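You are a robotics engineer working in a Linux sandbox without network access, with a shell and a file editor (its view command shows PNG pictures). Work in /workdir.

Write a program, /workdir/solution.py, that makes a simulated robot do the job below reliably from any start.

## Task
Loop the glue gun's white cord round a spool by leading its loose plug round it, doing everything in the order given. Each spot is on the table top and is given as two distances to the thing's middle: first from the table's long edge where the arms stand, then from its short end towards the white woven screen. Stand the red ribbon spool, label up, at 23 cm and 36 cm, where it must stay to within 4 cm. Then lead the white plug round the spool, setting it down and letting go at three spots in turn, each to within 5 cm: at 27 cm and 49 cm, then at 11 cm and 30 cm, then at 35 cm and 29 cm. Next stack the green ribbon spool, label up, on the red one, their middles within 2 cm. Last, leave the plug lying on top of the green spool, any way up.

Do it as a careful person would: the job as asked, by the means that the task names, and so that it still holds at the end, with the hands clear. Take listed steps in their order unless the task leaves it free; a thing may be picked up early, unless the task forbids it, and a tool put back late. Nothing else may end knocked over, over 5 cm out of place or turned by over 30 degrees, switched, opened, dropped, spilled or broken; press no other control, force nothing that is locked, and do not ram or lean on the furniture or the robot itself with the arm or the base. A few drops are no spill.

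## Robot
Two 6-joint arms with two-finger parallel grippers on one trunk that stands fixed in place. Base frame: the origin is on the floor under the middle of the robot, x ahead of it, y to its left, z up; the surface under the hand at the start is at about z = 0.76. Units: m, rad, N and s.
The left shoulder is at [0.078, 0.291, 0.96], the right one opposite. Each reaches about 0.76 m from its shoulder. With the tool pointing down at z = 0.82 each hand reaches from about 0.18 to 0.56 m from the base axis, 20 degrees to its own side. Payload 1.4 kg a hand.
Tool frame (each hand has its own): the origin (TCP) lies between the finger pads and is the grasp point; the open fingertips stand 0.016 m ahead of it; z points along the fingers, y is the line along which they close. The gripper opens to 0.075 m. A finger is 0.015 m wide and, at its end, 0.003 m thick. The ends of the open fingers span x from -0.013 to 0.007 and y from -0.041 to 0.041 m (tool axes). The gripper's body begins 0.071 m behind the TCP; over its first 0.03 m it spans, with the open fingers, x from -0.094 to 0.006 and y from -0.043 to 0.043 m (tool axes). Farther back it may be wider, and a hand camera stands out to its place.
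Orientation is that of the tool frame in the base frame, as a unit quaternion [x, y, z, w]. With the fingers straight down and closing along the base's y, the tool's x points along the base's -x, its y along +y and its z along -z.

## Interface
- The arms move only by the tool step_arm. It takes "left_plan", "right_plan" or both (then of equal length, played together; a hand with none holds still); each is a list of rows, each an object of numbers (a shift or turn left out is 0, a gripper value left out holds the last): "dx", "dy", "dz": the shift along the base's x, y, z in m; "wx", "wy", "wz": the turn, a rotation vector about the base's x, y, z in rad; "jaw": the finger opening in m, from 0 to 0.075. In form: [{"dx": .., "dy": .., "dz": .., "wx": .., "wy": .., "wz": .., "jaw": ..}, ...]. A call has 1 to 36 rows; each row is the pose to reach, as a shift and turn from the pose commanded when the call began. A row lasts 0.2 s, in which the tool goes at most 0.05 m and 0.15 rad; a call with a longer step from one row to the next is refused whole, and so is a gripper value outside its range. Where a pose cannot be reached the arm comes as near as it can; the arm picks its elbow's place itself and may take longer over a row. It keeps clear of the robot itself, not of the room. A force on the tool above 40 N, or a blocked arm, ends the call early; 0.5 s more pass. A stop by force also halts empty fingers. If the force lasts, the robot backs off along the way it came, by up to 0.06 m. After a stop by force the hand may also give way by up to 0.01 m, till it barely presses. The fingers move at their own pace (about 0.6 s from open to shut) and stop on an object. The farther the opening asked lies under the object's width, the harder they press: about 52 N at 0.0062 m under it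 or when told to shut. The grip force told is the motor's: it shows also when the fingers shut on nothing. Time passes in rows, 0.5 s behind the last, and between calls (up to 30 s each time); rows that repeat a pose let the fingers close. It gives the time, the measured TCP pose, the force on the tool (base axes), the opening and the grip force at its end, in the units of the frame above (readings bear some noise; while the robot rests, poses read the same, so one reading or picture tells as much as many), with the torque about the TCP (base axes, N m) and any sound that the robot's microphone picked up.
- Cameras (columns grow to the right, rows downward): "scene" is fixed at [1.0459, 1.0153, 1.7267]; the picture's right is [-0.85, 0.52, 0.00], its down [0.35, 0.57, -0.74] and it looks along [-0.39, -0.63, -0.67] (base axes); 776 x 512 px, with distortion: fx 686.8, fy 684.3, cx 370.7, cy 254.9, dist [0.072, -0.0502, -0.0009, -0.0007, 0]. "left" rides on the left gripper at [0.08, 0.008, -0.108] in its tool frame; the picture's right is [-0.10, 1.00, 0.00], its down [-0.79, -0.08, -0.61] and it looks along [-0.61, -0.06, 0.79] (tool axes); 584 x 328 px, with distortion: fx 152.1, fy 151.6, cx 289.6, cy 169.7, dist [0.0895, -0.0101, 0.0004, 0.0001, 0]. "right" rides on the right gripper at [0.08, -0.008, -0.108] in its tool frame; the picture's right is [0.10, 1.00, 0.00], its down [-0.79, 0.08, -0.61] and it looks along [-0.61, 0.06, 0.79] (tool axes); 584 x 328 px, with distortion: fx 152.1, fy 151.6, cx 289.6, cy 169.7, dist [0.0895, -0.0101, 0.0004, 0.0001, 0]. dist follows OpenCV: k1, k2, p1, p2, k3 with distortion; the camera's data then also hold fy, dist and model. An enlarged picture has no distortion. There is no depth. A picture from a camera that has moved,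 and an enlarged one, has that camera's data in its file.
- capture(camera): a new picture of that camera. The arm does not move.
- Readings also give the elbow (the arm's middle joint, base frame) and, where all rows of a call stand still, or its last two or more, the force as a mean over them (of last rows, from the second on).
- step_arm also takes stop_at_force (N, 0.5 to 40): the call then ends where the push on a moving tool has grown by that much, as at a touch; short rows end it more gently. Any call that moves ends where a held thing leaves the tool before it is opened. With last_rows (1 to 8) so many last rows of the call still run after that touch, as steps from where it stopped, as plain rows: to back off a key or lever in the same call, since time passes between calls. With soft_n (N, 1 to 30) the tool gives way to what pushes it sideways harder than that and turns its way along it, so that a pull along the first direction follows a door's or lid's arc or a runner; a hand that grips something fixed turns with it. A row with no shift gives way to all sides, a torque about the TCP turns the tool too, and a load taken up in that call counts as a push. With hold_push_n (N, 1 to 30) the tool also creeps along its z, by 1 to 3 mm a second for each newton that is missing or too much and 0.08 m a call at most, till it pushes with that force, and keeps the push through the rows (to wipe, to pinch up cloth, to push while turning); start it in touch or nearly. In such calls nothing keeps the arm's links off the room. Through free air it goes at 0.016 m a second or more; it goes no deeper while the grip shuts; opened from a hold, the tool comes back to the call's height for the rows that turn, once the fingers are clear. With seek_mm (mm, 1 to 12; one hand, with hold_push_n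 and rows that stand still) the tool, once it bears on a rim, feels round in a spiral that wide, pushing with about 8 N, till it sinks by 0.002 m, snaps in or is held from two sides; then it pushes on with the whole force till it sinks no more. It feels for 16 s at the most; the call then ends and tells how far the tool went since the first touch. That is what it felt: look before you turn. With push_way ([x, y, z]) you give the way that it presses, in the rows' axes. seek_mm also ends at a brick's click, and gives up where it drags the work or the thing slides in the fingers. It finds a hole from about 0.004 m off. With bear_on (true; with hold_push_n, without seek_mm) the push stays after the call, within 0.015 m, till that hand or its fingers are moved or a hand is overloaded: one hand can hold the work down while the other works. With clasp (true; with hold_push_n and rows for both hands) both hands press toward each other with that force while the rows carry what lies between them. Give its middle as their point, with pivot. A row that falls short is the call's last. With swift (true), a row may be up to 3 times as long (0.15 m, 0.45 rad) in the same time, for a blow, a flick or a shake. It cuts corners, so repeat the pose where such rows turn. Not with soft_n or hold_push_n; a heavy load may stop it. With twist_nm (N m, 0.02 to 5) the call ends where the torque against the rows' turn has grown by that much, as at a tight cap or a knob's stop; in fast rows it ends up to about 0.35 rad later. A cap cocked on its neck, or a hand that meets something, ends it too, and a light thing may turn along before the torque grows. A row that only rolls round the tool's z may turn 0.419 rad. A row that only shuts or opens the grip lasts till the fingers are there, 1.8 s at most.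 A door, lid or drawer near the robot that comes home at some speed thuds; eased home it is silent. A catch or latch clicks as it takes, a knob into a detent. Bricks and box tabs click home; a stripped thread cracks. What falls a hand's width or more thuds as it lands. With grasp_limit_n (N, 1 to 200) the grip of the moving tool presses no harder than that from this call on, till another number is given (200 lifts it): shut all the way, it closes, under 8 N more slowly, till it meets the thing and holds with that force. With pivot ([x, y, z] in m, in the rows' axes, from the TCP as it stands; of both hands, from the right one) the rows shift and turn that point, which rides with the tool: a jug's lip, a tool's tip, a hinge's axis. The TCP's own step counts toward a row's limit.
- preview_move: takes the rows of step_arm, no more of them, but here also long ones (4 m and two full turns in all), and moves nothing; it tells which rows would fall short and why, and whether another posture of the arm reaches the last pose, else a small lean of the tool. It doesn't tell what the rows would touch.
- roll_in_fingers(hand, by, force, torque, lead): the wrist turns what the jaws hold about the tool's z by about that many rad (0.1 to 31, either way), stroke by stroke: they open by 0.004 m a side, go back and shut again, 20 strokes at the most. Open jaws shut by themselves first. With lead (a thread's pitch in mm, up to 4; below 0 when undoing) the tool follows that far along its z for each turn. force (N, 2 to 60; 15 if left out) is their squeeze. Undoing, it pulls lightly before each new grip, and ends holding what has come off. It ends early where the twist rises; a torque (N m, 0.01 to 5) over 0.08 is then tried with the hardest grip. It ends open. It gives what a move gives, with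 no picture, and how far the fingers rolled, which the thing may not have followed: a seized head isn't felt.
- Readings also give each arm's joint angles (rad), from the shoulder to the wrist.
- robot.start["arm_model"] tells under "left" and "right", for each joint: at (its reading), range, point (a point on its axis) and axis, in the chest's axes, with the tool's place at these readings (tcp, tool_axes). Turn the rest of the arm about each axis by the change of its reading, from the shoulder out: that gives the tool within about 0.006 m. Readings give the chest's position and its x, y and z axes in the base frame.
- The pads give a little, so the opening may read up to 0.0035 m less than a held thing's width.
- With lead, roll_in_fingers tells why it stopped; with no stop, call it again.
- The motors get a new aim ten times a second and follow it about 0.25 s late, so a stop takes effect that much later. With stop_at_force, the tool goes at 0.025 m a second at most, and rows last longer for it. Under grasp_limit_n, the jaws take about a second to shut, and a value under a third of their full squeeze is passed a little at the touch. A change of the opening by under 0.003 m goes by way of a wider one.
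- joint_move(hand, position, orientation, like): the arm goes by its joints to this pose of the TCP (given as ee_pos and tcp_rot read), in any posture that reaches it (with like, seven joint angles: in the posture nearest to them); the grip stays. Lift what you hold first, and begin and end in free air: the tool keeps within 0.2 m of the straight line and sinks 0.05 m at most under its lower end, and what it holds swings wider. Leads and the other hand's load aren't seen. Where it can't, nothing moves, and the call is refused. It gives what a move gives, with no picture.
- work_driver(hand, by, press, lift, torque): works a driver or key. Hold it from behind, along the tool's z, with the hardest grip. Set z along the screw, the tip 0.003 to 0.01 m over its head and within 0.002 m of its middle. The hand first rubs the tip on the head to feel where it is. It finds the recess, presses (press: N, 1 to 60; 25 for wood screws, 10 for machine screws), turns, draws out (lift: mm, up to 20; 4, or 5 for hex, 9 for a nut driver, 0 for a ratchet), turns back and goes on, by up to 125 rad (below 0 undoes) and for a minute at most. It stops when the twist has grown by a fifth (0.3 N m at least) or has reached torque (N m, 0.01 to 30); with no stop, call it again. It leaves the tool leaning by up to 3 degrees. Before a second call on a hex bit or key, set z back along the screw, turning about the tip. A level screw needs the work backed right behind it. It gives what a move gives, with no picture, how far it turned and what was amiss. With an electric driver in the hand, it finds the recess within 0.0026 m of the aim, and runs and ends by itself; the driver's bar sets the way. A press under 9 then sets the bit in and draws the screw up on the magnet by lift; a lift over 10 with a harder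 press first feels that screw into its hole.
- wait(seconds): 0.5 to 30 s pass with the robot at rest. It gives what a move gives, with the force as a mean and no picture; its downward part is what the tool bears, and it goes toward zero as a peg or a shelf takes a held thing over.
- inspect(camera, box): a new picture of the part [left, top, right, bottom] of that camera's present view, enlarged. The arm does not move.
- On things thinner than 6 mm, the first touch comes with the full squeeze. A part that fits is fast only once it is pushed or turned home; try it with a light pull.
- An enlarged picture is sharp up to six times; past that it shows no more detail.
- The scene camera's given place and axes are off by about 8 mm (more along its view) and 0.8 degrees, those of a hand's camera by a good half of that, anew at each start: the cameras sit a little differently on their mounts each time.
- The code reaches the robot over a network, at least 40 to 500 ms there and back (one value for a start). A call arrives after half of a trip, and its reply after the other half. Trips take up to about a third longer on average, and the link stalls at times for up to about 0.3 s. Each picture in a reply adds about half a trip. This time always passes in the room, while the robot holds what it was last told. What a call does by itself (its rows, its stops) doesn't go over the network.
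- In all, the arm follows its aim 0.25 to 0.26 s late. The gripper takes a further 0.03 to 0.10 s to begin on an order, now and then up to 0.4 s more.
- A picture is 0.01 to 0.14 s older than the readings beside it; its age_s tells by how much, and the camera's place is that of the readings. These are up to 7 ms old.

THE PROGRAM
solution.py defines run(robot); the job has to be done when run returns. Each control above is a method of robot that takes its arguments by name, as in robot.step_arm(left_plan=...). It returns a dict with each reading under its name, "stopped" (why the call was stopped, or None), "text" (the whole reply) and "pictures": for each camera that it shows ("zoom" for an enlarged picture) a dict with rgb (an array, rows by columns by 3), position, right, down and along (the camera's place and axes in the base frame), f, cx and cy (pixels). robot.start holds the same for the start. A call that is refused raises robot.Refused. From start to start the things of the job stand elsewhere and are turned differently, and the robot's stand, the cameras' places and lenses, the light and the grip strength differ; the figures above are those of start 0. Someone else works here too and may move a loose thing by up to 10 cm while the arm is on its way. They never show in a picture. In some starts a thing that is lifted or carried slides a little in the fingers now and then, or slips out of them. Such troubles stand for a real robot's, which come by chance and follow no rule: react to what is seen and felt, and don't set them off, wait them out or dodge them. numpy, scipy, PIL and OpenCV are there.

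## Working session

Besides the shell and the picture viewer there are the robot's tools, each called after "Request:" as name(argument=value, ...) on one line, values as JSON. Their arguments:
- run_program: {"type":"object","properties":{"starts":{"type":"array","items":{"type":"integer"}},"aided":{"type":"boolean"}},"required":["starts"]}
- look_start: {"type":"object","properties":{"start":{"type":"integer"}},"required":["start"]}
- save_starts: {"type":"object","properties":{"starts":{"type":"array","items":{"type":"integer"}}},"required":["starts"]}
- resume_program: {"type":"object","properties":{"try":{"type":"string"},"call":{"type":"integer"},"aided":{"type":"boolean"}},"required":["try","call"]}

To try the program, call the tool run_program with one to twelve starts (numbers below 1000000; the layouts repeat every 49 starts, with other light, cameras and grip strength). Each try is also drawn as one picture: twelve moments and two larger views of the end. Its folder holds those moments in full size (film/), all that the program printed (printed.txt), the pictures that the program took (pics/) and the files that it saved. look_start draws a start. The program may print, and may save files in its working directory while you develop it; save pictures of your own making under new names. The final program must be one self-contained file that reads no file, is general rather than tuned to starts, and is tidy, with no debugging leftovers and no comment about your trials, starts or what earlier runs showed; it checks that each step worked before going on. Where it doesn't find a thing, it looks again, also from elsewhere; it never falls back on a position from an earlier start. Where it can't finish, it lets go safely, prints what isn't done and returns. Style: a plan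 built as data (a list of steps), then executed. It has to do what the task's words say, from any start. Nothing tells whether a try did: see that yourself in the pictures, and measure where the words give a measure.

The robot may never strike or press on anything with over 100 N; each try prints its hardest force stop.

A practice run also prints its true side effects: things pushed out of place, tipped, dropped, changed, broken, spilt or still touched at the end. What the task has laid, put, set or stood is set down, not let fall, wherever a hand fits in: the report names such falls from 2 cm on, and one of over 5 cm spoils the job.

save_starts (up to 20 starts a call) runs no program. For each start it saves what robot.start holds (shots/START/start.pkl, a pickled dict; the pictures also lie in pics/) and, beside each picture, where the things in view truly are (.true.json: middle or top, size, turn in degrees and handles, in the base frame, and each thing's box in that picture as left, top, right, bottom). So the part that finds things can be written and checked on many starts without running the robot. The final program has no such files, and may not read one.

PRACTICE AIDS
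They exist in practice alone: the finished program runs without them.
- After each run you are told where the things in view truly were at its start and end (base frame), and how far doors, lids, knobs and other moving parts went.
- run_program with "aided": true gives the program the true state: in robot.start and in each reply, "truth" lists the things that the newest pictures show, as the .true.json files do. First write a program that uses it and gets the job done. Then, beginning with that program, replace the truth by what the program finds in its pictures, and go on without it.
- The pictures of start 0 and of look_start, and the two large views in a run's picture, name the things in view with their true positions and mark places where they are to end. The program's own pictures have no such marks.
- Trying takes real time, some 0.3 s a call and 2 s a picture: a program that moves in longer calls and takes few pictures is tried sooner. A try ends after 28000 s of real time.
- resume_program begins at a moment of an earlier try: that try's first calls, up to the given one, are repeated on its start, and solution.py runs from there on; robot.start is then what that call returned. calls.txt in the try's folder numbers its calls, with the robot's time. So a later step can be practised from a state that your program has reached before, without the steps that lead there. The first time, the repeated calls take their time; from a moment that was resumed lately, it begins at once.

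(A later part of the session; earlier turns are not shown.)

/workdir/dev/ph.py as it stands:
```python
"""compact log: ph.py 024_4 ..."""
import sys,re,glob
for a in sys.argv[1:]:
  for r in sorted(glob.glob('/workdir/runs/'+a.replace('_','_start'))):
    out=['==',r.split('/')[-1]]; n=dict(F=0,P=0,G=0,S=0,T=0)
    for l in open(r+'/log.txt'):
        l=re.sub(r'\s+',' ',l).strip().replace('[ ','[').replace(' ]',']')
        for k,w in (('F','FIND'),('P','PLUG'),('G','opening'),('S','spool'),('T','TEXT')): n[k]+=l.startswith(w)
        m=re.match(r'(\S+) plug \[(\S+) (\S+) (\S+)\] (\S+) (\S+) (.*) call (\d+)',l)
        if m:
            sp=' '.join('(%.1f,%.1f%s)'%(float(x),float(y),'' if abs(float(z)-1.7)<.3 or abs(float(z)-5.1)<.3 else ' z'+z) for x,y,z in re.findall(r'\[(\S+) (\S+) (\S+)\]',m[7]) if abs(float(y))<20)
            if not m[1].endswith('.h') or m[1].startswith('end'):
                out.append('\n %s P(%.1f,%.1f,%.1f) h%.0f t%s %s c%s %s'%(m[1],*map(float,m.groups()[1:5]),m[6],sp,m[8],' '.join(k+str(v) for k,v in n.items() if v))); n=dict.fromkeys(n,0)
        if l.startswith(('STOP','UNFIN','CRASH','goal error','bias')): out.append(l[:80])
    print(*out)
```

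Request:
run_program(starts=[66,65,51,74,84,76,72,63,79,82,90,95], aided=true)

```text
start 66: the program ran to its end; ended at 791 s after 467 calls; force stops 1, the hardest at 40 N; side effects: none; picture: runs/025_start66/film.png
truly, at the start (base frame, m): ribbon spool middle [0.541, -0.031, 0.777], turned -70.0 degrees; craft table far end top [0.6, 0.23, 0.76], turned 0.0 degrees; glue gun plug middle [0.725, -0.005, 0.78], turned -110.0 degrees; craft table top [0.71, -0.5, 0.76], turned 0.0 degrees; ribbon spool middle [0.439, -0.094, 0.777], turned -90.0 degrees; small wooden block middle [0.3, -0.33, 0.765], turned 0.0 degrees; small wooden block middle [0.38, -0.33, 0.765], turned 0.0 degrees; small wooden block middle [0.46, -0.33, 0.765], turned 0.0 degrees; craft adhesive tube middle [0.57, -0.23, 0.771], turned 90.0 degrees; adhesive tube cap middle [0.632, -0.23, 0.779], turned 90.0 degrees; small wooden block middle [0.5, -0.41, 0.765], turned 0.0 degrees; candle holder middle [0.368, -0.506, 0.822], turned 0.0 degrees; wooden plaque middle [0.6, -0.33, 0.767], turned 0.0 degrees; round glass plate middle [0.37, -0.51, 0.762], turned 0.0 degrees
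truly, at the end (base frame, m): ribbon spool middle [0.472, 0.084, 0.777], turned -56.0 degrees; craft table far end top [0.6, 0.23, 0.76], turned 0.0 degrees; glue gun plug middle [0.483, 0.075, 0.843], turned -3.0 degrees; craft table top [0.71, -0.5, 0.76], turned 0.0 degrees; ribbon spool middle [0.474, 0.086, 0.811], turned -64.0 degrees; candle holder middle [0.368, -0.506, 0.822], turned 0.0 degrees; small wooden block middle [0.3, -0.33, 0.765], turned 0.0 degrees; round glass plate middle [0.37, -0.51, 0.762], turned 0.0 degrees; small wooden block middle [0.38, -0.33, 0.765], turned 0.0 degrees; small wooden block middle [0.46, -0.33, 0.765], turned 0.0 degrees; small wooden block middle [0.5, -0.41, 0.765], turned 0.0 degrees; front screen wing middle [0.044, 0.812, 0.847], turned to 0.0 degrees (shut 0.0, open 80.0); wooden slat middle [0.287, -0.82, 0.773], turned 90.0 degrees; wooden slat middle [0.336, -0.82, 0.773], turned 90.0 degrees; square base board middle [0.595, -0.47, 0.766], turned 0.0 degrees
truly, parts that move: front screen wing turns from 0 (shut) to 80 (open) degrees: 0 at the start, 0 to 0 on the way, 0 at the end; glue gun trigger turns from 0 (shut) to 20 (open) degrees: -0 at the start, -0 to -0 on the way, -0 at the end; glue gun stand turns from 0 (shut) to 120 (open) degrees: -0 at the start, -0 to -0 on the way, -0 at the end; loaded glue stick slides from 0 (shut) to 134 (open) mm: 0 at the start, 0 to 0 on the way, 0 at the end

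start 65: the program ran to its end; ended at 198 s after 134 calls; force stops 0; side effects: none; picture: runs/025_start65/film.png
truly, at the start (base frame, m): ribbon spool middle [0.564, 0.009, 0.777], turned -67.0 degrees; craft table far end top [0.6, 0.28, 0.76], turned 0.0 degrees; glue gun plug middle [0.715, 0.026, 0.78], turned 167.0 degrees; craft table top [0.71, -0.45, 0.76], turned 0.0 degrees; ribbon spool middle [0.336, -0.073, 0.777], turned 7.0 degrees; small wooden block middle [0.3, -0.28, 0.765], turned 0.0 degrees; small wooden block middle [0.38, -0.28, 0.765], turned 0.0 degrees; small wooden block middle [0.46, -0.28, 0.765], turned 0.0 degrees; craft adhesive tube middle [0.57, -0.18, 0.771], turned 90.0 degrees; adhesive tube cap middle [0.632, -0.18, 0.779], turned 90.0 degrees; small wooden block middle [0.5, -0.36, 0.765], turned 0.0 degrees; candle holder middle [0.368, -0.456, 0.822], turned 0.0 degrees; wooden plaque middle [0.6, -0.28, 0.767], turned 0.0 degrees; round glass plate middle [0.37, -0.46, 0.762], turned 0.0 degrees
truly, at the end (base frame, m): ribbon spool middle [0.564, 0.009, 0.777], turned -67.0 degrees; craft table far end top [0.6, 0.28, 0.76], turned 0.0 degrees; glue gun plug middle [0.715, 0.026, 0.78], turned 167.0 degrees; craft table top [0.71, -0.45, 0.76], turned 0.0 degrees; ribbon spool middle [0.398, -0.168, 0.777], turned 0.0 degrees; candle holder middle [0.368, -0.456, 0.822], turned 0.0 degrees; round glass plate middle [0.37, -0.46, 0.762], turned 0.0 degrees; small wooden block middle [0.3, -0.28, 0.765], turned 0.0 degrees; small wooden block middle [0.38, -0.28, 0.765], turned 0.0 degrees; small wooden block middle [0.46, -0.28, 0.765], turned 0.0 degrees; small wooden block middle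 [0.5, -0.36, 0.765], turned 0.0 degrees; wooden slat middle [0.287, -0.77, 0.773], turned 90.0 degrees; wooden slat middle [0.336, -0.77, 0.773], turned 90.0 degrees; wooden slat middle [0.387, -0.77, 0.773], turned 90.0 degrees; square base board middle [0.595, -0.42, 0.766], turned 0.0 degrees
truly, parts that move: loaded glue stick slides from 0 (shut) to 134 (open) mm: 0 at the start, 0 to 0 on the way, 0 at the end; glue gun stand turns from 0 (shut) to 120 (open) degrees: -0 at the start, -0 to -0 on the way, -0 at the end
UNFINISHED the green spool would not stand in its place

start 51: the program ran to its end; ended at 595 s after 328 calls; force stops 0; side effects: none; picture: runs/025_start51/film.png
truly, at the start (base frame, m): ribbon spool middle [0.496, -0.04, 0.777], turned -137.0 degrees; craft table far end top [0.6, 0.23, 0.76], turned 0.0 degrees; glue gun plug middle [0.708, -0.009, 0.78], turned -27.0 degrees; craft table top [0.71, -0.5, 0.76], turned 0.0 degrees; ribbon spool middle [0.321, -0.125, 0.777], turned -177.0 degrees; small wooden block middle [0.3, -0.33, 0.765], turned 0.0 degrees; small wooden block middle [0.38, -0.33, 0.765], turned 0.0 degrees; small wooden block middle [0.46, -0.33, 0.765], turned 0.0 degrees; craft adhesive tube middle [0.57, -0.23, 0.771], turned 90.0 degrees; adhesive tube cap middle [0.632, -0.23, 0.779], turned 90.0 degrees; small wooden block middle [0.5, -0.41, 0.765], turned 0.0 degrees; wooden plaque middle [0.6, -0.33, 0.767], turned 0.0 degrees; candle holder middle [0.368, -0.506, 0.822], turned 0.0 degrees; round glass plate middle [0.37, -0.51, 0.762], turned 0.0 degrees
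truly, at the end (base frame, m): ribbon spool middle [0.482, 0.088, 0.777], turned -125.0 degrees; craft table far end top [0.6, 0.23, 0.76], turned 0.0 degrees; glue gun plug middle [0.476, 0.084, 0.845], turned -43.0 degrees; craft table top [0.71, -0.5, 0.76], turned 0.0 degrees; ribbon spool middle [0.484, 0.086, 0.811], turned -160.0 degrees; candle holder middle [0.368, -0.506, 0.822], turned 0.0 degrees; small wooden block middle [0.3, -0.33, 0.765], turned 0.0 degrees; round glass plate middle [0.37, -0.51, 0.762], turned 0.0 degrees; small wooden block middle [0.38, -0.33, 0.765], turned 0.0 degrees; small wooden block middle [0.46, -0.33, 0.765], turned 0.0 degrees; small wooden block middle [0.5, -0.41, 0.765], turned 0.0 degrees; front screen wing middle [0.044, 0.812, 0.847], turned to 0.0 degrees (shut 0.0, open 80.0); wooden slat middle [0.287, -0.82, 0.773], turned 90.0 degrees; square base board middle [0.595, -0.47, 0.766], turned 0.0 degrees; wooden slat middle [0.336, -0.82, 0.773], turned 90.0 degrees
truly, parts that move: front screen wing turns from 0 (shut) to 80 (open) degrees: 0 at the start, 0 to 0 on the way, 0 at the end; glue gun stand turns from 0 (shut) to 120 (open) degrees: -0 at the start, -0 to -0 on the way, -0 at the end; glue gun trigger turns from 0 (shut) to 20 (open) degrees: -0 at the start, -0 to -0 on the way, -0 at the end; loaded glue stick slides from 0 (shut) to 134 (open) mm: 0 at the start, 0 to 0 on the way, 0 at the end; glue gun switch slides from 0 (shut) to 9 (open) mm: 9 at the start, 9 to 9 on the way, 9 at the end

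start 74: the program ran to its end; ended at 740 s after 420 calls; force stops 0; side effects: none; picture: runs/025_start74/film.png
truly, at the start (base frame, m): ribbon spool middle [0.59, -0.093, 0.777], turned 81.0 degrees; craft table far end top [0.6, 0.28, 0.76], turned 0.0 degrees; glue gun plug middle [0.7, 0.026, 0.779], turned 140.0 degrees; craft table top [0.71, -0.45, 0.76], turned 0.0 degrees; ribbon spool middle [0.363, -0.173, 0.777], turned -176.0 degrees; small wooden block middle [0.38, -0.28, 0.765], turned 0.0 degrees; small wooden block middle [0.3, -0.28, 0.765], turned 0.0 degrees; small wooden block middle [0.46, -0.28, 0.765], turned 0.0 degrees; craft adhesive tube middle [0.57, -0.18, 0.771], turned 90.0 degrees; small wooden block middle [0.5, -0.36, 0.765], turned 0.0 degrees; candle holder middle [0.368, -0.456, 0.822], turned 0.0 degrees; wooden plaque middle [0.6, -0.28, 0.767], turned 0.0 degrees; adhesive tube cap middle [0.632, -0.18, 0.779], turned 90.0 degrees; round glass plate middle [0.37, -0.46, 0.762], turned 0.0 degrees; square base board middle [0.595, -0.42, 0.766], turned 0.0 degrees
truly, at the end (base frame, m): ribbon spool middle [0.478, 0.137, 0.777], turned 106.0 degrees; craft table far end top [0.6, 0.28, 0.76], turned 0.0 degrees; glue gun plug middle [0.49, 0.138, 0.848], turned 149.0 degrees; craft table top [0.71, -0.45, 0.76], turned 0.0 degrees; ribbon spool middle [0.477, 0.135, 0.811], turned -146.0 degrees; candle holder middle [0.368, -0.456, 0.822], turned 0.0 degrees; round glass plate middle [0.37, -0.46, 0.762], turned 0.0 degrees; small wooden block middle [0.3, -0.28, 0.765], turned 0.0 degrees; small wooden block middle [0.38, -0.28, 0.765], turned 0.0 degrees; small wooden block middle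 [0.46, -0.28, 0.765], turned 0.0 degrees; small wooden block middle [0.5, -0.36, 0.765], turned 0.0 degrees; wooden slat middle [0.287, -0.77, 0.773], turned 90.0 degrees; wooden slat middle [0.336, -0.77, 0.773], turned 90.0 degrees; wooden slat middle [0.387, -0.77, 0.773], turned 90.0 degrees; square base board middle [0.595, -0.42, 0.766], turned 0.0 degrees
truly, parts that move: loaded glue stick slides from 0 (shut) to 134 (open) mm: 0 at the start, 0 to 0 on the way, 0 at the end; glue gun stand turns from 0 (shut) to 120 (open) degrees: -0 at the start, -0 to -0 on the way, -0 at the end; glue gun trigger turns from 0 (shut) to 20 (open) degrees: -0 at the start, -0 to -0 on the way, -0 at the end

start 84: the program ran to its end; ended at 687 s after 345 calls; force stops 0; side effects: none; picture: runs/025_start84/film.png
truly, at the start (base frame, m): ribbon spool middle [0.608, -0.104, 0.777], turned 130.0 degrees; craft table far end top [0.6, 0.23, 0.76], turned 0.0 degrees; glue gun plug middle [0.704, -0.02, 0.78], turned -109.0 degrees; craft table top [0.71, -0.5, 0.76], turned 0.0 degrees; ribbon spool middle [0.397, -0.202, 0.777], turned -167.0 degrees; small wooden block middle [0.38, -0.33, 0.765], turned 0.0 degrees; small wooden block middle [0.3, -0.33, 0.765], turned 0.0 degrees; small wooden block middle [0.46, -0.33, 0.765], turned 0.0 degrees; craft adhesive tube middle [0.57, -0.23, 0.771], turned 90.0 degrees; small wooden block middle [0.5, -0.41, 0.765], turned 0.0 degrees; adhesive tube cap middle [0.632, -0.23, 0.779], turned 90.0 degrees; wooden plaque middle [0.6, -0.33, 0.767], turned 0.0 degrees; candle holder middle [0.368, -0.506, 0.822], turned 0.0 degrees; round glass plate middle [0.37, -0.51, 0.762], turned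 0.0 degrees; square base board middle [0.595, -0.47, 0.766], turned 0.0 degrees
truly, at the end (base frame, m): ribbon spool middle [0.487, 0.084, 0.777], turned 154.0 degrees; craft table far end top [0.6, 0.23, 0.76], turned 0.0 degrees; glue gun plug middle [0.488, 0.084, 0.847], turned -103.0 degrees; craft table top [0.71, -0.5, 0.76], turned 0.0 degrees; ribbon spool middle [0.491, 0.082, 0.811], turned -138.0 degrees; candle holder middle [0.368, -0.506, 0.822], turned 0.0 degrees; small wooden block middle [0.3, -0.33, 0.765], turned 0.0 degrees; round glass plate middle [0.37, -0.51, 0.762], turned 0.0 degrees; small wooden block middle [0.38, -0.33, 0.765], turned 0.0 degrees; small wooden block middle [0.46, -0.33, 0.765], turned 0.0 degrees; small wooden block middle [0.5, -0.41, 0.765], turned 0.0 degrees; front screen wing middle [0.044, 0.812, 0.847], turned to 0.0 degrees (shut 0.0, open 80.0); wooden slat middle [0.287, -0.82, 0.773], turned 90.0 degrees; square base board middle [0.595, -0.47, 0.766], turned 0.0 degrees; wooden slat middle [0.336, -0.82, 0.773], turned 90.0 degrees
truly, parts that move: front screen wing turns from 0 (shut) to 80 (open) degrees: 0 at the start, 0 to 0 on the way, 0 at the end; glue gun stand turns from 0 (shut) to 120 (open) degrees: -0 at the start, -0 to -0 on the way, -0 at the end; glue gun trigger turns from 0 (shut) to 20 (open) degrees: -0 at the start, -0 to -0 on the way, -0 at the end; loaded glue stick slides from 0 (shut) to 134 (open) mm: 0 at the start, 0 to 0 on the way, 0 at the end
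solution.py:1043: RuntimeWarning: invalid value encountered in arccos
  note("PLAN", colour, hand.name, np.degrees(np.arccos(-take[2, 2])))

start 76: the program ran to its end; ended at 699 s after 415 calls; force stops 0; side effects: none; picture: runs/025_start76/film.png
truly, at the start (base frame, m): ribbon spool middle [0.551, -0.043, 0.777], turned 8.0 degrees; craft table far end top [0.6, 0.28, 0.76], turned 0.0 degrees; glue gun plug middle [0.701, -0.018, 0.78], turned 157.0 degrees; craft table top [0.71, -0.45, 0.76], turned 0.0 degrees; ribbon spool middle [0.447, -0.069, 0.777], turned 159.0 degrees; candle holder middle [0.368, -0.456, 0.822], turned 0.0 degrees; round glass plate middle [0.37, -0.46, 0.762], turned 0.0 degrees; small wooden block middle [0.3, -0.28, 0.765], turned 0.0 degrees; small wooden block middle [0.38, -0.28, 0.765], turned 0.0 degrees; small wooden block middle [0.5, -0.36, 0.765], turned 0.0 degrees; small wooden block middle [0.46, -0.28, 0.765], turned 0.0 degrees; wooden slat middle [0.287, -0.77, 0.773], turned 90.0 degrees; wooden slat middle [0.336, -0.77, 0.773], turned 90.0 degrees; square base board middle [0.595, -0.42, 0.766], turned 0.0 degrees; wooden slat middle [0.387, -0.77, 0.773], turned 90.0 degrees; paint brush middle [0.612, -0.55, 0.767], turned -17.0 degrees
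truly, at the end (base frame, m): ribbon spool middle [0.466, 0.135, 0.777], turned 22.0 degrees; craft table far end top [0.6, 0.28, 0.76], turned 0.0 degrees; glue gun plug middle [0.466, 0.122, 0.842], turned 174.0 degrees; craft table top [0.71, -0.45, 0.76], turned 0.0 degrees; ribbon spool middle [0.463, 0.134, 0.811], turned -175.0 degrees; candle holder middle [0.368, -0.456, 0.822], turned 0.0 degrees; round glass plate middle [0.37, -0.46, 0.762], turned 0.0 degrees; small wooden block middle [0.3, -0.28, 0.765], turned 0.0 degrees; small wooden block middle [0.38, -0.28, 0.765], turned 0.0 degrees; small wooden block middle [0.46, -0.28, 0.765], turned 0.0 degrees; small wooden block middle [0.5, -0.36, 0.765], turned 0.0 degrees; wooden slat middle [0.287, -0.77, 0.773], turned 90.0 degrees; wooden slat middle [0.336, -0.77, 0.773], turned 90.0 degrees; wooden slat middle [0.387, -0.77, 0.773], turned 90.0 degrees; square base board middle [0.595, -0.42, 0.766], turned 0.0 degrees
truly, parts that move: glue gun stand turns from 0 (shut) to 120 (open) degrees: -0 at the start, -0 to -0 on the way, -0 at the end; loaded glue stick slides from 0 (shut) to 134 (open) mm: 0 at the start, 0 to 0 on the way, 0 at the end; glue gun trigger turns from 0 (shut) to 20 (open) degrees: -0 at the start, -0 to -0 on the way, -0 at the end

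start 72: the program ran to its end; ended at 802 s after 478 calls; force stops 0; side effects: none; picture: runs/025_start72/film.png
truly, at the start (base frame, m): ribbon spool middle [0.57, -0.011, 0.777], turned 100.0 degrees; craft table far end top [0.6, 0.28, 0.76], turned 0.0 degrees; glue gun plug middle [0.71, 0.029, 0.78], turned -123.0 degrees; craft table top [0.71, -0.45, 0.76], turned 0.0 degrees; ribbon spool middle [0.371, -0.102, 0.777], turned 173.0 degrees; small wooden block middle [0.3, -0.28, 0.765], turned 0.0 degrees; small wooden block middle [0.38, -0.28, 0.765], turned 0.0 degrees; small wooden block middle [0.46, -0.28, 0.765], turned 0.0 degrees; craft adhesive tube middle [0.57, -0.18, 0.771], turned 90.0 degrees; adhesive tube cap middle [0.632, -0.18, 0.779], turned 90.0 degrees; small wooden block middle [0.5, -0.36, 0.765], turned 0.0 degrees; wooden plaque middle [0.6, -0.28, 0.767], turned 0.0 degrees; candle holder middle [0.368, -0.456, 0.822], turned 0.0 degrees; round glass plate middle [0.37, -0.46, 0.762], turned 0.0 degrees
truly, at the end (base frame, m): ribbon spool middle [0.453, 0.127, 0.777], turned 100.0 degrees; craft table far end top [0.6, 0.28, 0.76], turned 0.0 degrees; glue gun plug middle [0.448, 0.126, 0.844], turned -108.0 degrees; craft table top [0.71, -0.45, 0.76], turned 0.0 degrees; ribbon spool middle [0.447, 0.129, 0.811], turned -168.0 degrees; candle holder middle [0.368, -0.456, 0.822], turned 0.0 degrees; round glass plate middle [0.37, -0.46, 0.762], turned 0.0 degrees; small wooden block middle [0.3, -0.28, 0.765], turned 0.0 degrees; small wooden block middle [0.38, -0.28, 0.765], turned 0.0 degrees; small wooden block middle [0.46, -0.28, 0.765], turned 0.0 degrees; small wooden block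 middle [0.5, -0.36, 0.765], turned 0.0 degrees; wooden slat middle [0.287, -0.77, 0.773], turned 90.0 degrees; wooden slat middle [0.336, -0.77, 0.773], turned 90.0 degrees; wooden slat middle [0.387, -0.77, 0.773], turned 90.0 degrees; square base board middle [0.595, -0.42, 0.766], turned 0.0 degrees
truly, parts that move: loaded glue stick slides from 0 (shut) to 134 (open) mm: 0 at the start, 0 to 0 on the way, 0 at the end; glue gun stand turns from 0 (shut) to 120 (open) degrees: -0 at the start, -0 to -0 on the way, -0 at the end; glue gun trigger turns from 0 (shut) to 20 (open) degrees: -0 at the start, -0 to -0 on the way, -0 at the end

start 63: the program ran to its end; ended at 717 s after 384 calls; force stops 0; side effects: none; picture: runs/025_start63/film.png
truly, at the start (base frame, m): ribbon spool middle [0.495, -0.02, 0.777], turned 10.0 degrees; craft table far end top [0.6, 0.28, 0.76], turned 0.0 degrees; glue gun plug middle [0.685, -0.003, 0.78], turned -133.0 degrees; craft table top [0.71, -0.45, 0.76], turned 0.0 degrees; ribbon spool middle [0.369, -0.161, 0.777], turned 29.0 degrees; small wooden block middle [0.3, -0.28, 0.765], turned 0.0 degrees; small wooden block middle [0.38, -0.28, 0.765], turned 0.0 degrees; small wooden block middle [0.46, -0.28, 0.765], turned 0.0 degrees; craft adhesive tube middle [0.57, -0.18, 0.771], turned 90.0 degrees; adhesive tube cap middle [0.632, -0.18, 0.779], turned 90.0 degrees; small wooden block middle [0.5, -0.36, 0.765], turned 0.0 degrees; wooden plaque middle [0.6, -0.28, 0.767], turned 0.0 degrees; candle holder middle [0.368, -0.456, 0.822], turned 0.0 degrees; round glass plate middle [0.37, -0.46, 0.762], turned 0.0 degrees
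truly, at the end (base frame, m): ribbon spool middle [0.479, 0.145, 0.777], turned 31.0 degrees; craft table far end top [0.6, 0.28, 0.76], turned 0.0 degrees; glue gun plug middle [0.487, 0.144, 0.844], turned -130.0 degrees; craft table top [0.71, -0.45, 0.76], turned 0.0 degrees; ribbon spool middle [0.483, 0.142, 0.811], turned 62.0 degrees; candle holder middle [0.368, -0.456, 0.822], turned 0.0 degrees; round glass plate middle [0.37, -0.46, 0.762], turned 0.0 degrees; small wooden block middle [0.3, -0.28, 0.765], turned 0.0 degrees; small wooden block middle [0.38, -0.28, 0.765], turned 0.0 degrees; small wooden block middle [0.5, -0.36, 0.765], turned 0.0 degrees; small wooden block middle [0.46, -0.28, 0.765], turned 0.0 degrees; wooden slat middle [0.287, -0.77, 0.773], turned 90.0 degrees; wooden slat middle [0.336, -0.77, 0.773], turned 90.0 degrees; wooden slat middle [0.387, -0.77, 0.773], turned 90.0 degrees; square base board middle [0.595, -0.42, 0.766], turned 0.0 degrees
truly, parts that move: glue gun stand turns from 0 (shut) to 120 (open) degrees: -0 at the start, -0 to -0 on the way, -0 at the end; glue gun trigger turns from 0 (shut) to 20 (open) degrees: -0 at the start, -0 to -0 on the way, -0 at the end; loaded glue stick slides from 0 (shut) to 134 (open) mm: 0 at the start, 0 to 0 on the way, 0 at the end; glue gun switch slides from 0 (shut) to 9 (open) mm: 9 at the start, 9 to 9 on the way, 9 at the end

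start 79: the program ran to its end; ended at 579 s after 326 calls; force stops 0; side effects: none; picture: runs/025_start79/film.png
truly, at the start (base frame, m): ribbon spool middle [0.505, 0.011, 0.777], turned -92.0 degrees; craft table far end top [0.55, 0.28, 0.76], turned 0.0 degrees; glue gun plug middle [0.664, 0.049, 0.78], turned -5.0 degrees; craft table top [0.66, -0.45, 0.76], turned 0.0 degrees; ribbon spool middle [0.279, -0.043, 0.777], turned 35.0 degrees; small wooden block middle [0.33, -0.28, 0.765], turned 0.0 degrees; small wooden block middle [0.25, -0.28, 0.765], turned 0.0 degrees; small wooden block middle [0.41, -0.28, 0.765], turned 0.0 degrees; craft adhesive tube middle [0.52, -0.18, 0.771], turned 90.0 degrees; adhesive tube cap middle [0.582, -0.18, 0.779], turned 90.0 degrees; small wooden block middle [0.45, -0.36, 0.765], turned 0.0 degrees; wooden plaque middle [0.55, -0.28, 0.767], turned 0.0 degrees; candle holder middle [0.318, -0.456, 0.822], turned 0.0 degrees; round glass plate middle [0.32, -0.46, 0.762], turned 0.0 degrees; square base board middle [0.545, -0.42, 0.766], turned 0.0 degrees
truly, at the end (base frame, m): ribbon spool middle [0.42, 0.135, 0.777], turned -83.0 degrees; craft table far end top [0.55, 0.28, 0.76], turned 0.0 degrees; glue gun plug middle [0.411, 0.124, 0.846], turned -29.0 degrees; craft table top [0.66, -0.45, 0.76], turned 0.0 degrees; ribbon spool middle [0.422, 0.134, 0.811], turned 69.0 degrees; candle holder middle [0.318, -0.456, 0.822], turned 0.0 degrees; round glass plate middle [0.32, -0.46, 0.762], turned 0.0 degrees; small wooden block middle [0.25, -0.28, 0.765], turned 0.0 degrees; small wooden block middle [0.33, -0.28, 0.765], turned 0.0 degrees; small wooden block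 middle [0.45, -0.36, 0.765], turned 0.0 degrees; small wooden block middle [0.41, -0.28, 0.765], turned 0.0 degrees; wooden slat middle [0.237, -0.77, 0.773], turned 90.0 degrees; wooden slat middle [0.286, -0.77, 0.773], turned 90.0 degrees; square base board middle [0.545, -0.42, 0.766], turned 0.0 degrees; wooden slat middle [0.337, -0.77, 0.773], turned 90.0 degrees; paint brush middle [0.562, -0.55, 0.767], turned -17.0 degrees
truly, parts that move: glue gun stand turns from 0 (shut) to 120 (open) degrees: -0 at the start, -0 to -0 on the way, -0 at the end; loaded glue stick slides from 0 (shut) to 134 (open) mm: 0 at the start, 0 to 0 on the way, 0 at the end; glue gun trigger turns from 0 (shut) to 20 (open) degrees: -0 at the start, -0 to -0 on the way, -0 at the end

start 82: the program ran to its end; ended at 890 s after 478 calls; force stops 0; side effects: none; picture: runs/025_start82/film.png
truly, at the start (base frame, m): ribbon spool middle [0.513, -0.041, 0.777], turned -51.0 degrees; craft table far end top [0.6, 0.23, 0.76], turned 0.0 degrees; glue gun plug middle [0.679, -0.016, 0.78], turned 24.0 degrees; craft table top [0.71, -0.5, 0.76], turned 0.0 degrees; ribbon spool middle [0.401, -0.076, 0.777], turned -118.0 degrees; small wooden block middle [0.3, -0.33, 0.765], turned 0.0 degrees; small wooden block middle [0.38, -0.33, 0.765], turned 0.0 degrees; small wooden block middle [0.46, -0.33, 0.765], turned 0.0 degrees; craft adhesive tube middle [0.57, -0.23, 0.771], turned 90.0 degrees; adhesive tube cap middle [0.632, -0.23, 0.779], turned 90.0 degrees; small wooden block middle [0.5, -0.41, 0.765], turned 0.0 degrees; wooden plaque middle [0.6, -0.33, 0.767], turned 0.0 degrees; candle holder middle [0.368, -0.506, 0.822],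 turned 0.0 degrees
truly, at the end (base frame, m): ribbon spool middle [0.47, 0.1, 0.777], turned -39.0 degrees; glue gun plug middle [0.608, 0.179, 0.78], turned 15.0 degrees; craft table top [0.71, -0.5, 0.76], turned 0.0 degrees; ribbon spool middle [0.48, 0.356, 0.777], turned 67.0 degrees; candle holder middle [0.368, -0.506, 0.822], turned 0.0 degrees; small wooden block middle [0.3, -0.33, 0.765], turned 0.0 degrees; round glass plate middle [0.37, -0.51, 0.762], turned 0.0 degrees; small wooden block middle [0.38, -0.33, 0.765], turned 0.0 degrees; small wooden block middle [0.46, -0.33, 0.765], turned 0.0 degrees; small wooden block middle [0.5, -0.41, 0.765], turned 0.0 degrees; front screen wing middle [0.044, 0.812, 0.847], turned to 0.0 degrees (shut 0.0, open 80.0); wooden slat middle [0.287, -0.82, 0.773], turned 90.0 degrees; square base board middle [0.595, -0.47, 0.766], turned 0.0 degrees
truly, parts that move: front screen wing turns from 0 (shut) to 80 (open) degrees: 0 at the start, 0 to 0 on the way, 0 at the end; glue gun stand turns from 0 (shut) to 120 (open) degrees: -0 at the start, -0 to -0 on the way, -0 at the end; glue gun trigger turns from 0 (shut) to 20 (open) degrees: -0 at the start, -0 to -0 on the way, -0 at the end; loaded glue stick slides from 0 (shut) to 134 (open) mm: 0 at the start, 0 to 0 on the way, 0 at the end
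UNFINISHED the green spool would not stand on the red one

start 90: the program ran to its end; ended at 709 s after 405 calls; force stops 0; side effects: none; picture: runs/025_start90/film.png
truly, at the start (base frame, m): ribbon spool middle [0.594, -0.035, 0.777], turned 90.0 degrees; craft table far end top [0.6, 0.28, 0.76], turned 0.0 degrees; glue gun plug middle [0.682, 0.038, 0.78], turned -57.0 degrees; craft table top [0.71, -0.45, 0.76], turned 0.0 degrees; ribbon spool middle [0.333, -0.103, 0.777], turned -96.0 degrees; small wooden block middle [0.3, -0.28, 0.765], turned 0.0 degrees; small wooden block middle [0.38, -0.28, 0.765], turned 0.0 degrees; small wooden block middle [0.46, -0.28, 0.765], turned 0.0 degrees; craft adhesive tube middle [0.57, -0.18, 0.771], turned 90.0 degrees; candle holder middle [0.368, -0.456, 0.822], turned 0.0 degrees; small wooden block middle [0.5, -0.36, 0.765], turned 0.0 degrees
truly, at the end (base frame, m): ribbon spool middle [0.476, 0.121, 0.777], turned 110.0 degrees; craft table far end top [0.6, 0.28, 0.76], turned 0.0 degrees; glue gun plug middle [0.495, 0.116, 0.843], turned -41.0 degrees; craft table top [0.71, -0.45, 0.76], turned 0.0 degrees; ribbon spool middle [0.476, 0.121, 0.811], turned -62.0 degrees; candle holder middle [0.368, -0.456, 0.822], turned 0.0 degrees; round glass plate middle [0.37, -0.46, 0.762], turned 0.0 degrees; small wooden block middle [0.3, -0.28, 0.765], turned 0.0 degrees; small wooden block middle [0.38, -0.28, 0.765], turned 0.0 degrees; small wooden block middle [0.46, -0.28, 0.765], turned 0.0 degrees; small wooden block middle [0.5, -0.36, 0.765], turned 0.0 degrees; wooden slat middle [0.287, -0.77, 0.773], turned 90.0 degrees; wooden slat middle [0.336, -0.77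, 0.773], turned 90.0 degrees; wooden slat middle [0.387, -0.77, 0.773], turned 90.0 degrees; square base board middle [0.595, -0.42, 0.766], turned 0.0 degrees
truly, parts that move: glue gun stand turns from 0 (shut) to 120 (open) degrees: -0 at the start, -0 to -0 on the way, -0 at the end; glue gun trigger turns from 0 (shut) to 20 (open) degrees: -0 at the start, -0 to -0 on the way, -0 at the end; loaded glue stick slides from 0 (shut) to 134 (open) mm: 0 at the start, 0 to 0 on the way, 0 at the end; glue gun switch slides from 0 (shut) to 9 (open) mm: 9 at the start, 9 to 9 on the way, 9 at the end

start 95: the program ran to its end; ended at 952 s after 515 calls; force stops 0; side effects: none; picture: runs/025_start95/film.png
truly, at the start (base frame, m): ribbon spool middle [0.454, -0.065, 0.777], turned 169.0 degrees; craft table far end top [0.55, 0.23, 0.76], turned 0.0 degrees; glue gun plug middle [0.539, -0.005, 0.78], turned -172.0 degrees; craft table top [0.66, -0.5, 0.76], turned 0.0 degrees; ribbon spool middle [0.369, -0.222, 0.777], turned 136.0 degrees; small wooden block middle [0.33, -0.33, 0.765], turned 0.0 degrees; small wooden block middle [0.41, -0.33, 0.765], turned 0.0 degrees; small wooden block middle [0.25, -0.33, 0.765], turned 0.0 degrees; craft adhesive tube middle [0.52, -0.23, 0.771], turned 90.0 degrees; adhesive tube cap middle [0.582, -0.23, 0.779], turned 90.0 degrees; small wooden block middle [0.45, -0.41, 0.765], turned 0.0 degrees; wooden plaque middle [0.55, -0.33, 0.767], turned 0.0 degrees; candle holder middle [0.318, -0.506, 0.822], turned 0.0 degrees; round glass plate middle [0.32, -0.51, 0.762], turned 0.0 degrees; square base board middle [0.545, -0.47, 0.766], turned 0.0 degrees; wooden slat middle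 [0.723, -0.13, 0.773], turned 90.0 degrees
truly, at the end (base frame, m): ribbon spool middle [0.429, 0.074, 0.777], turned -175.0 degrees; craft table far end top [0.55, 0.23, 0.76], turned 0.0 degrees; glue gun plug middle [0.556, 0.139, 0.78], turned -178.0 degrees; craft table top [0.66, -0.5, 0.76], turned 0.0 degrees; ribbon spool middle [0.438, 0.345, 0.777], turned -41.0 degrees; candle holder middle [0.318, -0.506, 0.822], turned 0.0 degrees; round glass plate middle [0.32, -0.51, 0.762], turned 0.0 degrees; small wooden block middle [0.25, -0.33, 0.765], turned 0.0 degrees; small wooden block middle [0.33, -0.33, 0.765], turned 0.0 degrees; small wooden block middle [0.41, -0.33, 0.765], turned 0.0 degrees; small wooden block middle [0.45, -0.41, 0.765], turned 0.0 degrees; square base board middle [0.545, -0.47, 0.766], turned 0.0 degrees; wooden plaque middle [0.55, -0.33, 0.767], turned 0.0 degrees; wooden slat middle [0.237, -0.82, 0.773], turned 90.0 degrees; craft adhesive tube middle [0.52, -0.23, 0.771], turned 90.0 degrees; wooden slat middle [0.286, -0.82, 0.773], turned 90.0 degrees
truly, parts that move: loaded glue stick slides from 0 (shut) to 134 (open) mm: 0 at the start, 0 to 0 on the way, 0 at the end; glue gun stand turns from 0 (shut) to 120 (open) degrees: -0 at the start, -0 to -0 on the way, -0 at the end; glue gun trigger turns from 0 (shut) to 20 (open) degrees: -0 at the start, -0 to -0 on the way, -0 at the end; front screen wing turns from 0 (shut) to 80 (open) degrees: 0 at the start, 0 to 0 on the way, 0 at the end
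UNFINISHED the green spool would not stand on the red one
```

```bash
cd /workdir; python3 dev/ph.py '025_*'
```

```text
== 025_start51 goal error [-0.2 0.1 0.] bias [0.0003 0.0007 0.] [-0.0004 -0.0007 0.] 
 red P(22.8,-9.9,2.0) h63 t0 (0.2,-0.3) c105 F2 P1 G3 S13 
 s1 P(3.6,-13.0,1.9) h62 t23 (0.2,-0.3) c152 F4 P2 G1 
 s2 P(-12.4,6.9,1.9) h39 t21 (0.2,-0.3) c191 F2 P1 G1 
 s3 P(12.8,6.7,2.0) h33 t33 (0.2,-0.3) c239 F4 P2 G1 
 stacked P(12.8,6.7,2.0) h33 t33 (0.2,-0.2) (0.4,-0.4) c269 G1 S7 
 end.h P(-1.0,-1.0,8.6) h42 t27 (0.2,-0.2) (0.4,-0.4) c301 G1 S1 
 end P(-0.4,-0.6,8.5) h47 t34 (0.2,-0.2) (0.4,-0.4) c328 F4 P2 S3
== 025_start63 goal error [-0.3 1. 0.] bias [0.0013 -0.009 0.] [-0.0013 0.009 0.] 
 red P(20.5,-14.3,2.0) h-43 t0 (0.0,0.3) c117 F2 P1 G3 S16 
 s1 P(3.0,-13.4,2.0) h-23 t19 (0.0,0.3) c164 F6 P3 G1 
 s2 P(-12.3,7.0,2.0) h-49 t1 (1.3,0.1) c200 F2 P1 G1 
 s3 P(11.4,7.3,2.0) h-53 t7 (1.3,0.1) c272 F4 P2 G2 
 stacked P(11.4,7.3,2.0) h-53 t7 (-0.1,0.5) (0.2,0.2) c323 G2 S10 
 end.h P(-0.1,1.2,8.9) h-42 t7 (-0.1,0.5) (0.3,0.2) c357 G1 S1 
 end P(0.7,0.4,8.4) h-40 t40 (-0.1,0.5) (0.3,0.2) c384 F4 P2 S3
== 025_start65 goal error [-0.4 1. 0.] STOP step_arm stopped in row 2 (left hand): the held thing left the tool; the co UNFINISHED the green spool would not stand in its place 
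 end P(23.5,-11.4,2.0) h-103 t0 (8.4,-13.1) c134 F2 P1 G5 S24
== 025_start66 goal error [-0.5 -0.1 0.] bias [-0.004 0.006 0.] [0.004 -0.006 0.] 
 red P(24.5,-9.5,2.0) h-20 t3 (-0.9,-0.6) c118 F2 P1 G3 S17 STOP step_arm stopped in row 1 (right hand): the force on the tool passed its li 
 s1 P(1.0,-13.6,1.6) h97 t90 (-0.9,-0.6) c243 F15 P4 G2 T6 
 s2 P(-13.2,7.0,1.6) h89 t90 (-0.9,-0.6) c335 F4 P2 G2 
 s3 P(11.7,8.3,1.5) h-136 t90 (-0.9,-0.6) c382 F4 P2 G1 
 stacked P(11.7,8.3,1.5) h-136 t90 (-0.9,-0.6) (-0.6,-0.4) c413 G1 S7 
 end.h P(0.2,-1.4,8.3) h-14 t86 (-0.8,-0.6) (-0.6,-0.4) c440 G1 S1 
 end P(0.3,-1.5,8.3) h87 t90 (-0.8,-0.6) (-0.6,-0.4) c467 F4 P2 S3
== 025_start72 goal error [-0.3 -0.2 0.] bias [-0.0023 -0.0075 0.] [0.0023 0.0075 0.] 
 red P(23.0,-11.1,2.0) h-33 t0 (-0.7,-1.0) c121 F2 P1 G3 S15 
 s1 P(4.1,-15.8,2.0) h-10 t9 (-2.7,-1.2) c191 F6 P3 G2 
 s2 P(-10.7,3.6,2.0) h-32 t6 (-1.8,-1.7) c230 F2 P1 G1 
 s3 P(14.3,5.1,2.0) h-40 t7 (-1.8,-1.7) c272 F2 P1 G1 
 stacked P(14.3,5.1,2.0) h-40 t7 (-1.8,-1.7) (-1.5,-2.0) c308 G1 S8 
 end.h P(-1.1,-2.3,8.8) h-33 t9 (-1.7,-1.7) (-1.5,-2.0) c343 G1 S1 
 end.h P(-3.6,-1.3,9.0) h-23 t34 (-2.7,-1.3) (-3.4,-1.2) c450 F17 P3 G2 S5 
 end P(-3.2,-1.4,8.4) h-18 t39 (-2.7,-1.3) (-3.3,-1.1) c478 F4 P2 S4
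== 025_start74 goal error [-0.4 -0. 0.] bias [-0.0001 0.004 0.] [0.0001 -0.004 0.] 
 red P(22.0,-11.4,1.9) h-130 t30 (-0.2,-0.3) c120 F2 P1 G3 S19 
 s1 P(2.6,-13.9,2.1) h-141 t45 (-0.2,-0.3) c174 F6 P3 G1 
 s2 P(-12.4,6.8,2.1) h-146 t46 (-0.2,-0.3) c214 F2 P1 G1 T2 STOP step_arm stopped in row 4 (left hand): the held thing left the tool; the co 
 s3 P(13.3,7.6,2.1) h173 t35 (-0.2,-0.4) c320 F16 P3 G2 T1 
 stacked P(13.2,6.9,2.1) h169 t47 (-0.2,-0.4) (-0.3,-0.5) c353 G1 S7 
 end.h P(1.1,0.2,8.9) h-163 t45 (-0.2,-0.4) (-0.3,-0.5) c387 G1 S1 
 end P(1.0,-0.2,8.8) h-121 t84 (-0.2,-0.3) (-0.3,-0.5) c420 F6 P2 S3
== 025_start76 goal error [-0.2 -0.5 0.] bias [-0.0025 0.0026 0.] [0.0025 -0.0026 0.] 
 red P(22.1,-15.8,2.0) h-113 t9 (-0.8,-0.7) c117 F2 P1 G3 S14 
 s1 P(2.3,-15.0,2.0) h-123 t17 (-0.8,-0.7) c162 F4 P2 G1 
 s2 P(-12.6,5.3,2.0) h-146 t15 (-0.8,-0.7) c202 F2 P1 G1 
 s3 P(13.8,7.4,2.0) h-145 t17 (-0.8,-0.7) c252 F4 P2 G1 
 stacked P(13.8,7.4,2.0) h-145 t17 (-0.8,-0.7) (-0.8,-0.9) c283 G1 S7 
 end.h P(1.5,1.7,7.5) h-141 t20 (-0.8,-0.7) (-0.8,-0.9) c311 G1 S1 
 end.h P(-1.5,0.3,8.8) h-108 t2 (-1.1,-0.6) (-1.2,-0.8) c388 F6 P3 G2 S10 
 end P(-1.4,-1.8,8.2) h-96 t50 (-1.4,-0.5) (-1.7,-0.6) c415 F4 P2 S3
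== 025_start79 goal error [-0.9 0. 0.] bias [0.0011 -0.0021 0.] [-0.0011 0.0021 0.] 
 red P(23.4,-9.1,2.0) h85 t3 (-1.0,-0.6) c115 F2 P1 G3 S13 
 s1 P(2.5,-15.3,2.0) h77 t18 (-1.0,-0.6) c157 F4 P2 G1 
 s2 P(-13.2,5.6,2.0) h55 t17 (-1.0,-0.6) c196 F2 P1 G1 
 s3 P(12.5,6.3,2.0) h51 t21 (-1.0,-0.6) c237 F2 P1 G1 
 stacked P(12.5,6.3,2.0) h51 t21 (-1.0,-0.6) (-0.9,-0.6) c267 G1 S7 
 end.h P(-2.3,-1.9,8.7) h59 t22 (-1.0,-0.5) (-0.9,-0.6) c299 G1 S1 
 end P(-1.9,-1.6,8.6) h61 t31 (-1.0,-0.5) (-0.8,-0.6) c326 F4 P2 S3
== 025_start82 goal error [-0.4 1.6 0.] bias [0.0025 -0.0109 0.] [-0.0025 0.0109 0.] 
 red P(19.9,-10.6,2.0) h114 t1 (0.8,0.9) c110 F2 P1 G3 S16 
 s1 P(2.3,-11.9,2.0) h138 t5 (-0.9,1.0) c176 F10 P5 G1 
 s2 P(-12.1,5.0,2.0) h115 t13 (-1.0,1.0) c211 F2 P1 G1 
 s3 P(12.8,8.9,2.0) h105 t12 (-1.0,1.0) c248 F2 P1 G1 UNFINISHED the green spool would not stand on the red one 
 end P(12.8,8.9,2.0) h105 t12 (-1.0,1.0) c478 G7 S70
== 025_start84 goal error [-0.1 0.2 0.] bias [0.0046 -0.0149 0.] [-0.0046 0.0149 0.] 
 red P(22.4,-11.0,2.0) h-19 t0 (0.4,0.8) c109 F2 P1 G3 S18 
 s1 P(1.5,-12.7,2.0) h-4 t12 (0.4,0.8) c149 F4 P2 G1 
 s2 P(-12.4,6.1,2.0) h-26 t5 (1.5,0.5) c193 F4 P2 G1 
 s3 P(14.2,5.8,2.0) h-29 t10 (1.5,0.5) c232 F2 P1 G1 
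 stacked P(14.2,5.8,2.0) h-29 t10 (0.7,-0.6) (1.1,-0.8) c286 G2 S10 
 end.h P(-0.5,-0.2,8.8) h-21 t11 (0.7,-0.6) (1.1,-0.8) c318 G1 S1 
 end P(0.8,-0.6,8.7) h-13 t25 (0.7,-0.6) (1.1,-0.8) c345 F4 P2 S3
== 025_start90 goal error [-0.8 -1. 0.] bias [-0.0017 0.0026 0.] [0.0017 -0.0026 0.] 
 red P(20.2,-10.2,2.0) h33 t0 (-0.4,-1.9) c123 F2 P1 G3 S15 
 s1 P(1.7,-15.4,2.0) h57 t48 (-0.4,-1.9) c224 F8 P4 G2 
 s2 P(-13.5,4.0,2.0) h37 t49 (-0.4,-1.9) c262 F2 P1 G1 
 s3 P(11.7,5.8,1.9) h20 t55 (-0.4,-1.9) c313 F4 P2 G1 
 stacked P(11.7,5.8,1.9) h20 t55 (-0.4,-1.9) (-0.4,-1.9) c346 G1 S7 
 end.h P(0.2,-1.7,8.7) h45 t57 (-0.4,-1.9) (-0.4,-1.9) c378 G1 S1 
 end P(1.5,-2.4,8.3) h49 t49 (-0.4,-1.9) (-0.4,-1.9) c405 F4 P2 S3
== 025_start95 goal error [-0.6 -0.8 0.] bias [-0.0064 0.0102 0.] [0.0064 -0.0102 0.] 
 red P(10.9,-9.5,2.0) h-82 t0 (-0.0,-1.7) c108 F2 P1 G3 S13 
 s1 P(3.0,-15.1,2.0) h-73 t1 (-0.0,-1.7) c153 F4 P2 G1 
 s2 P(-12.7,5.2,2.0) h-97 t0 (-0.0,-1.7) c192 F2 P1 G1 STOP step_arm stopped in row 10 (left hand): the held thing left the tool; the c 
 s3 P(12.6,4.9,2.0) h-88 t2 (-0.1,-1.6) c270 F6 P3 G2 UNFINISHED the green spool would not stand on the red one 
 end P(12.6,4.9,2.0) h-88 t2 (-0.1,-1.6) c515 G7 S69
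```

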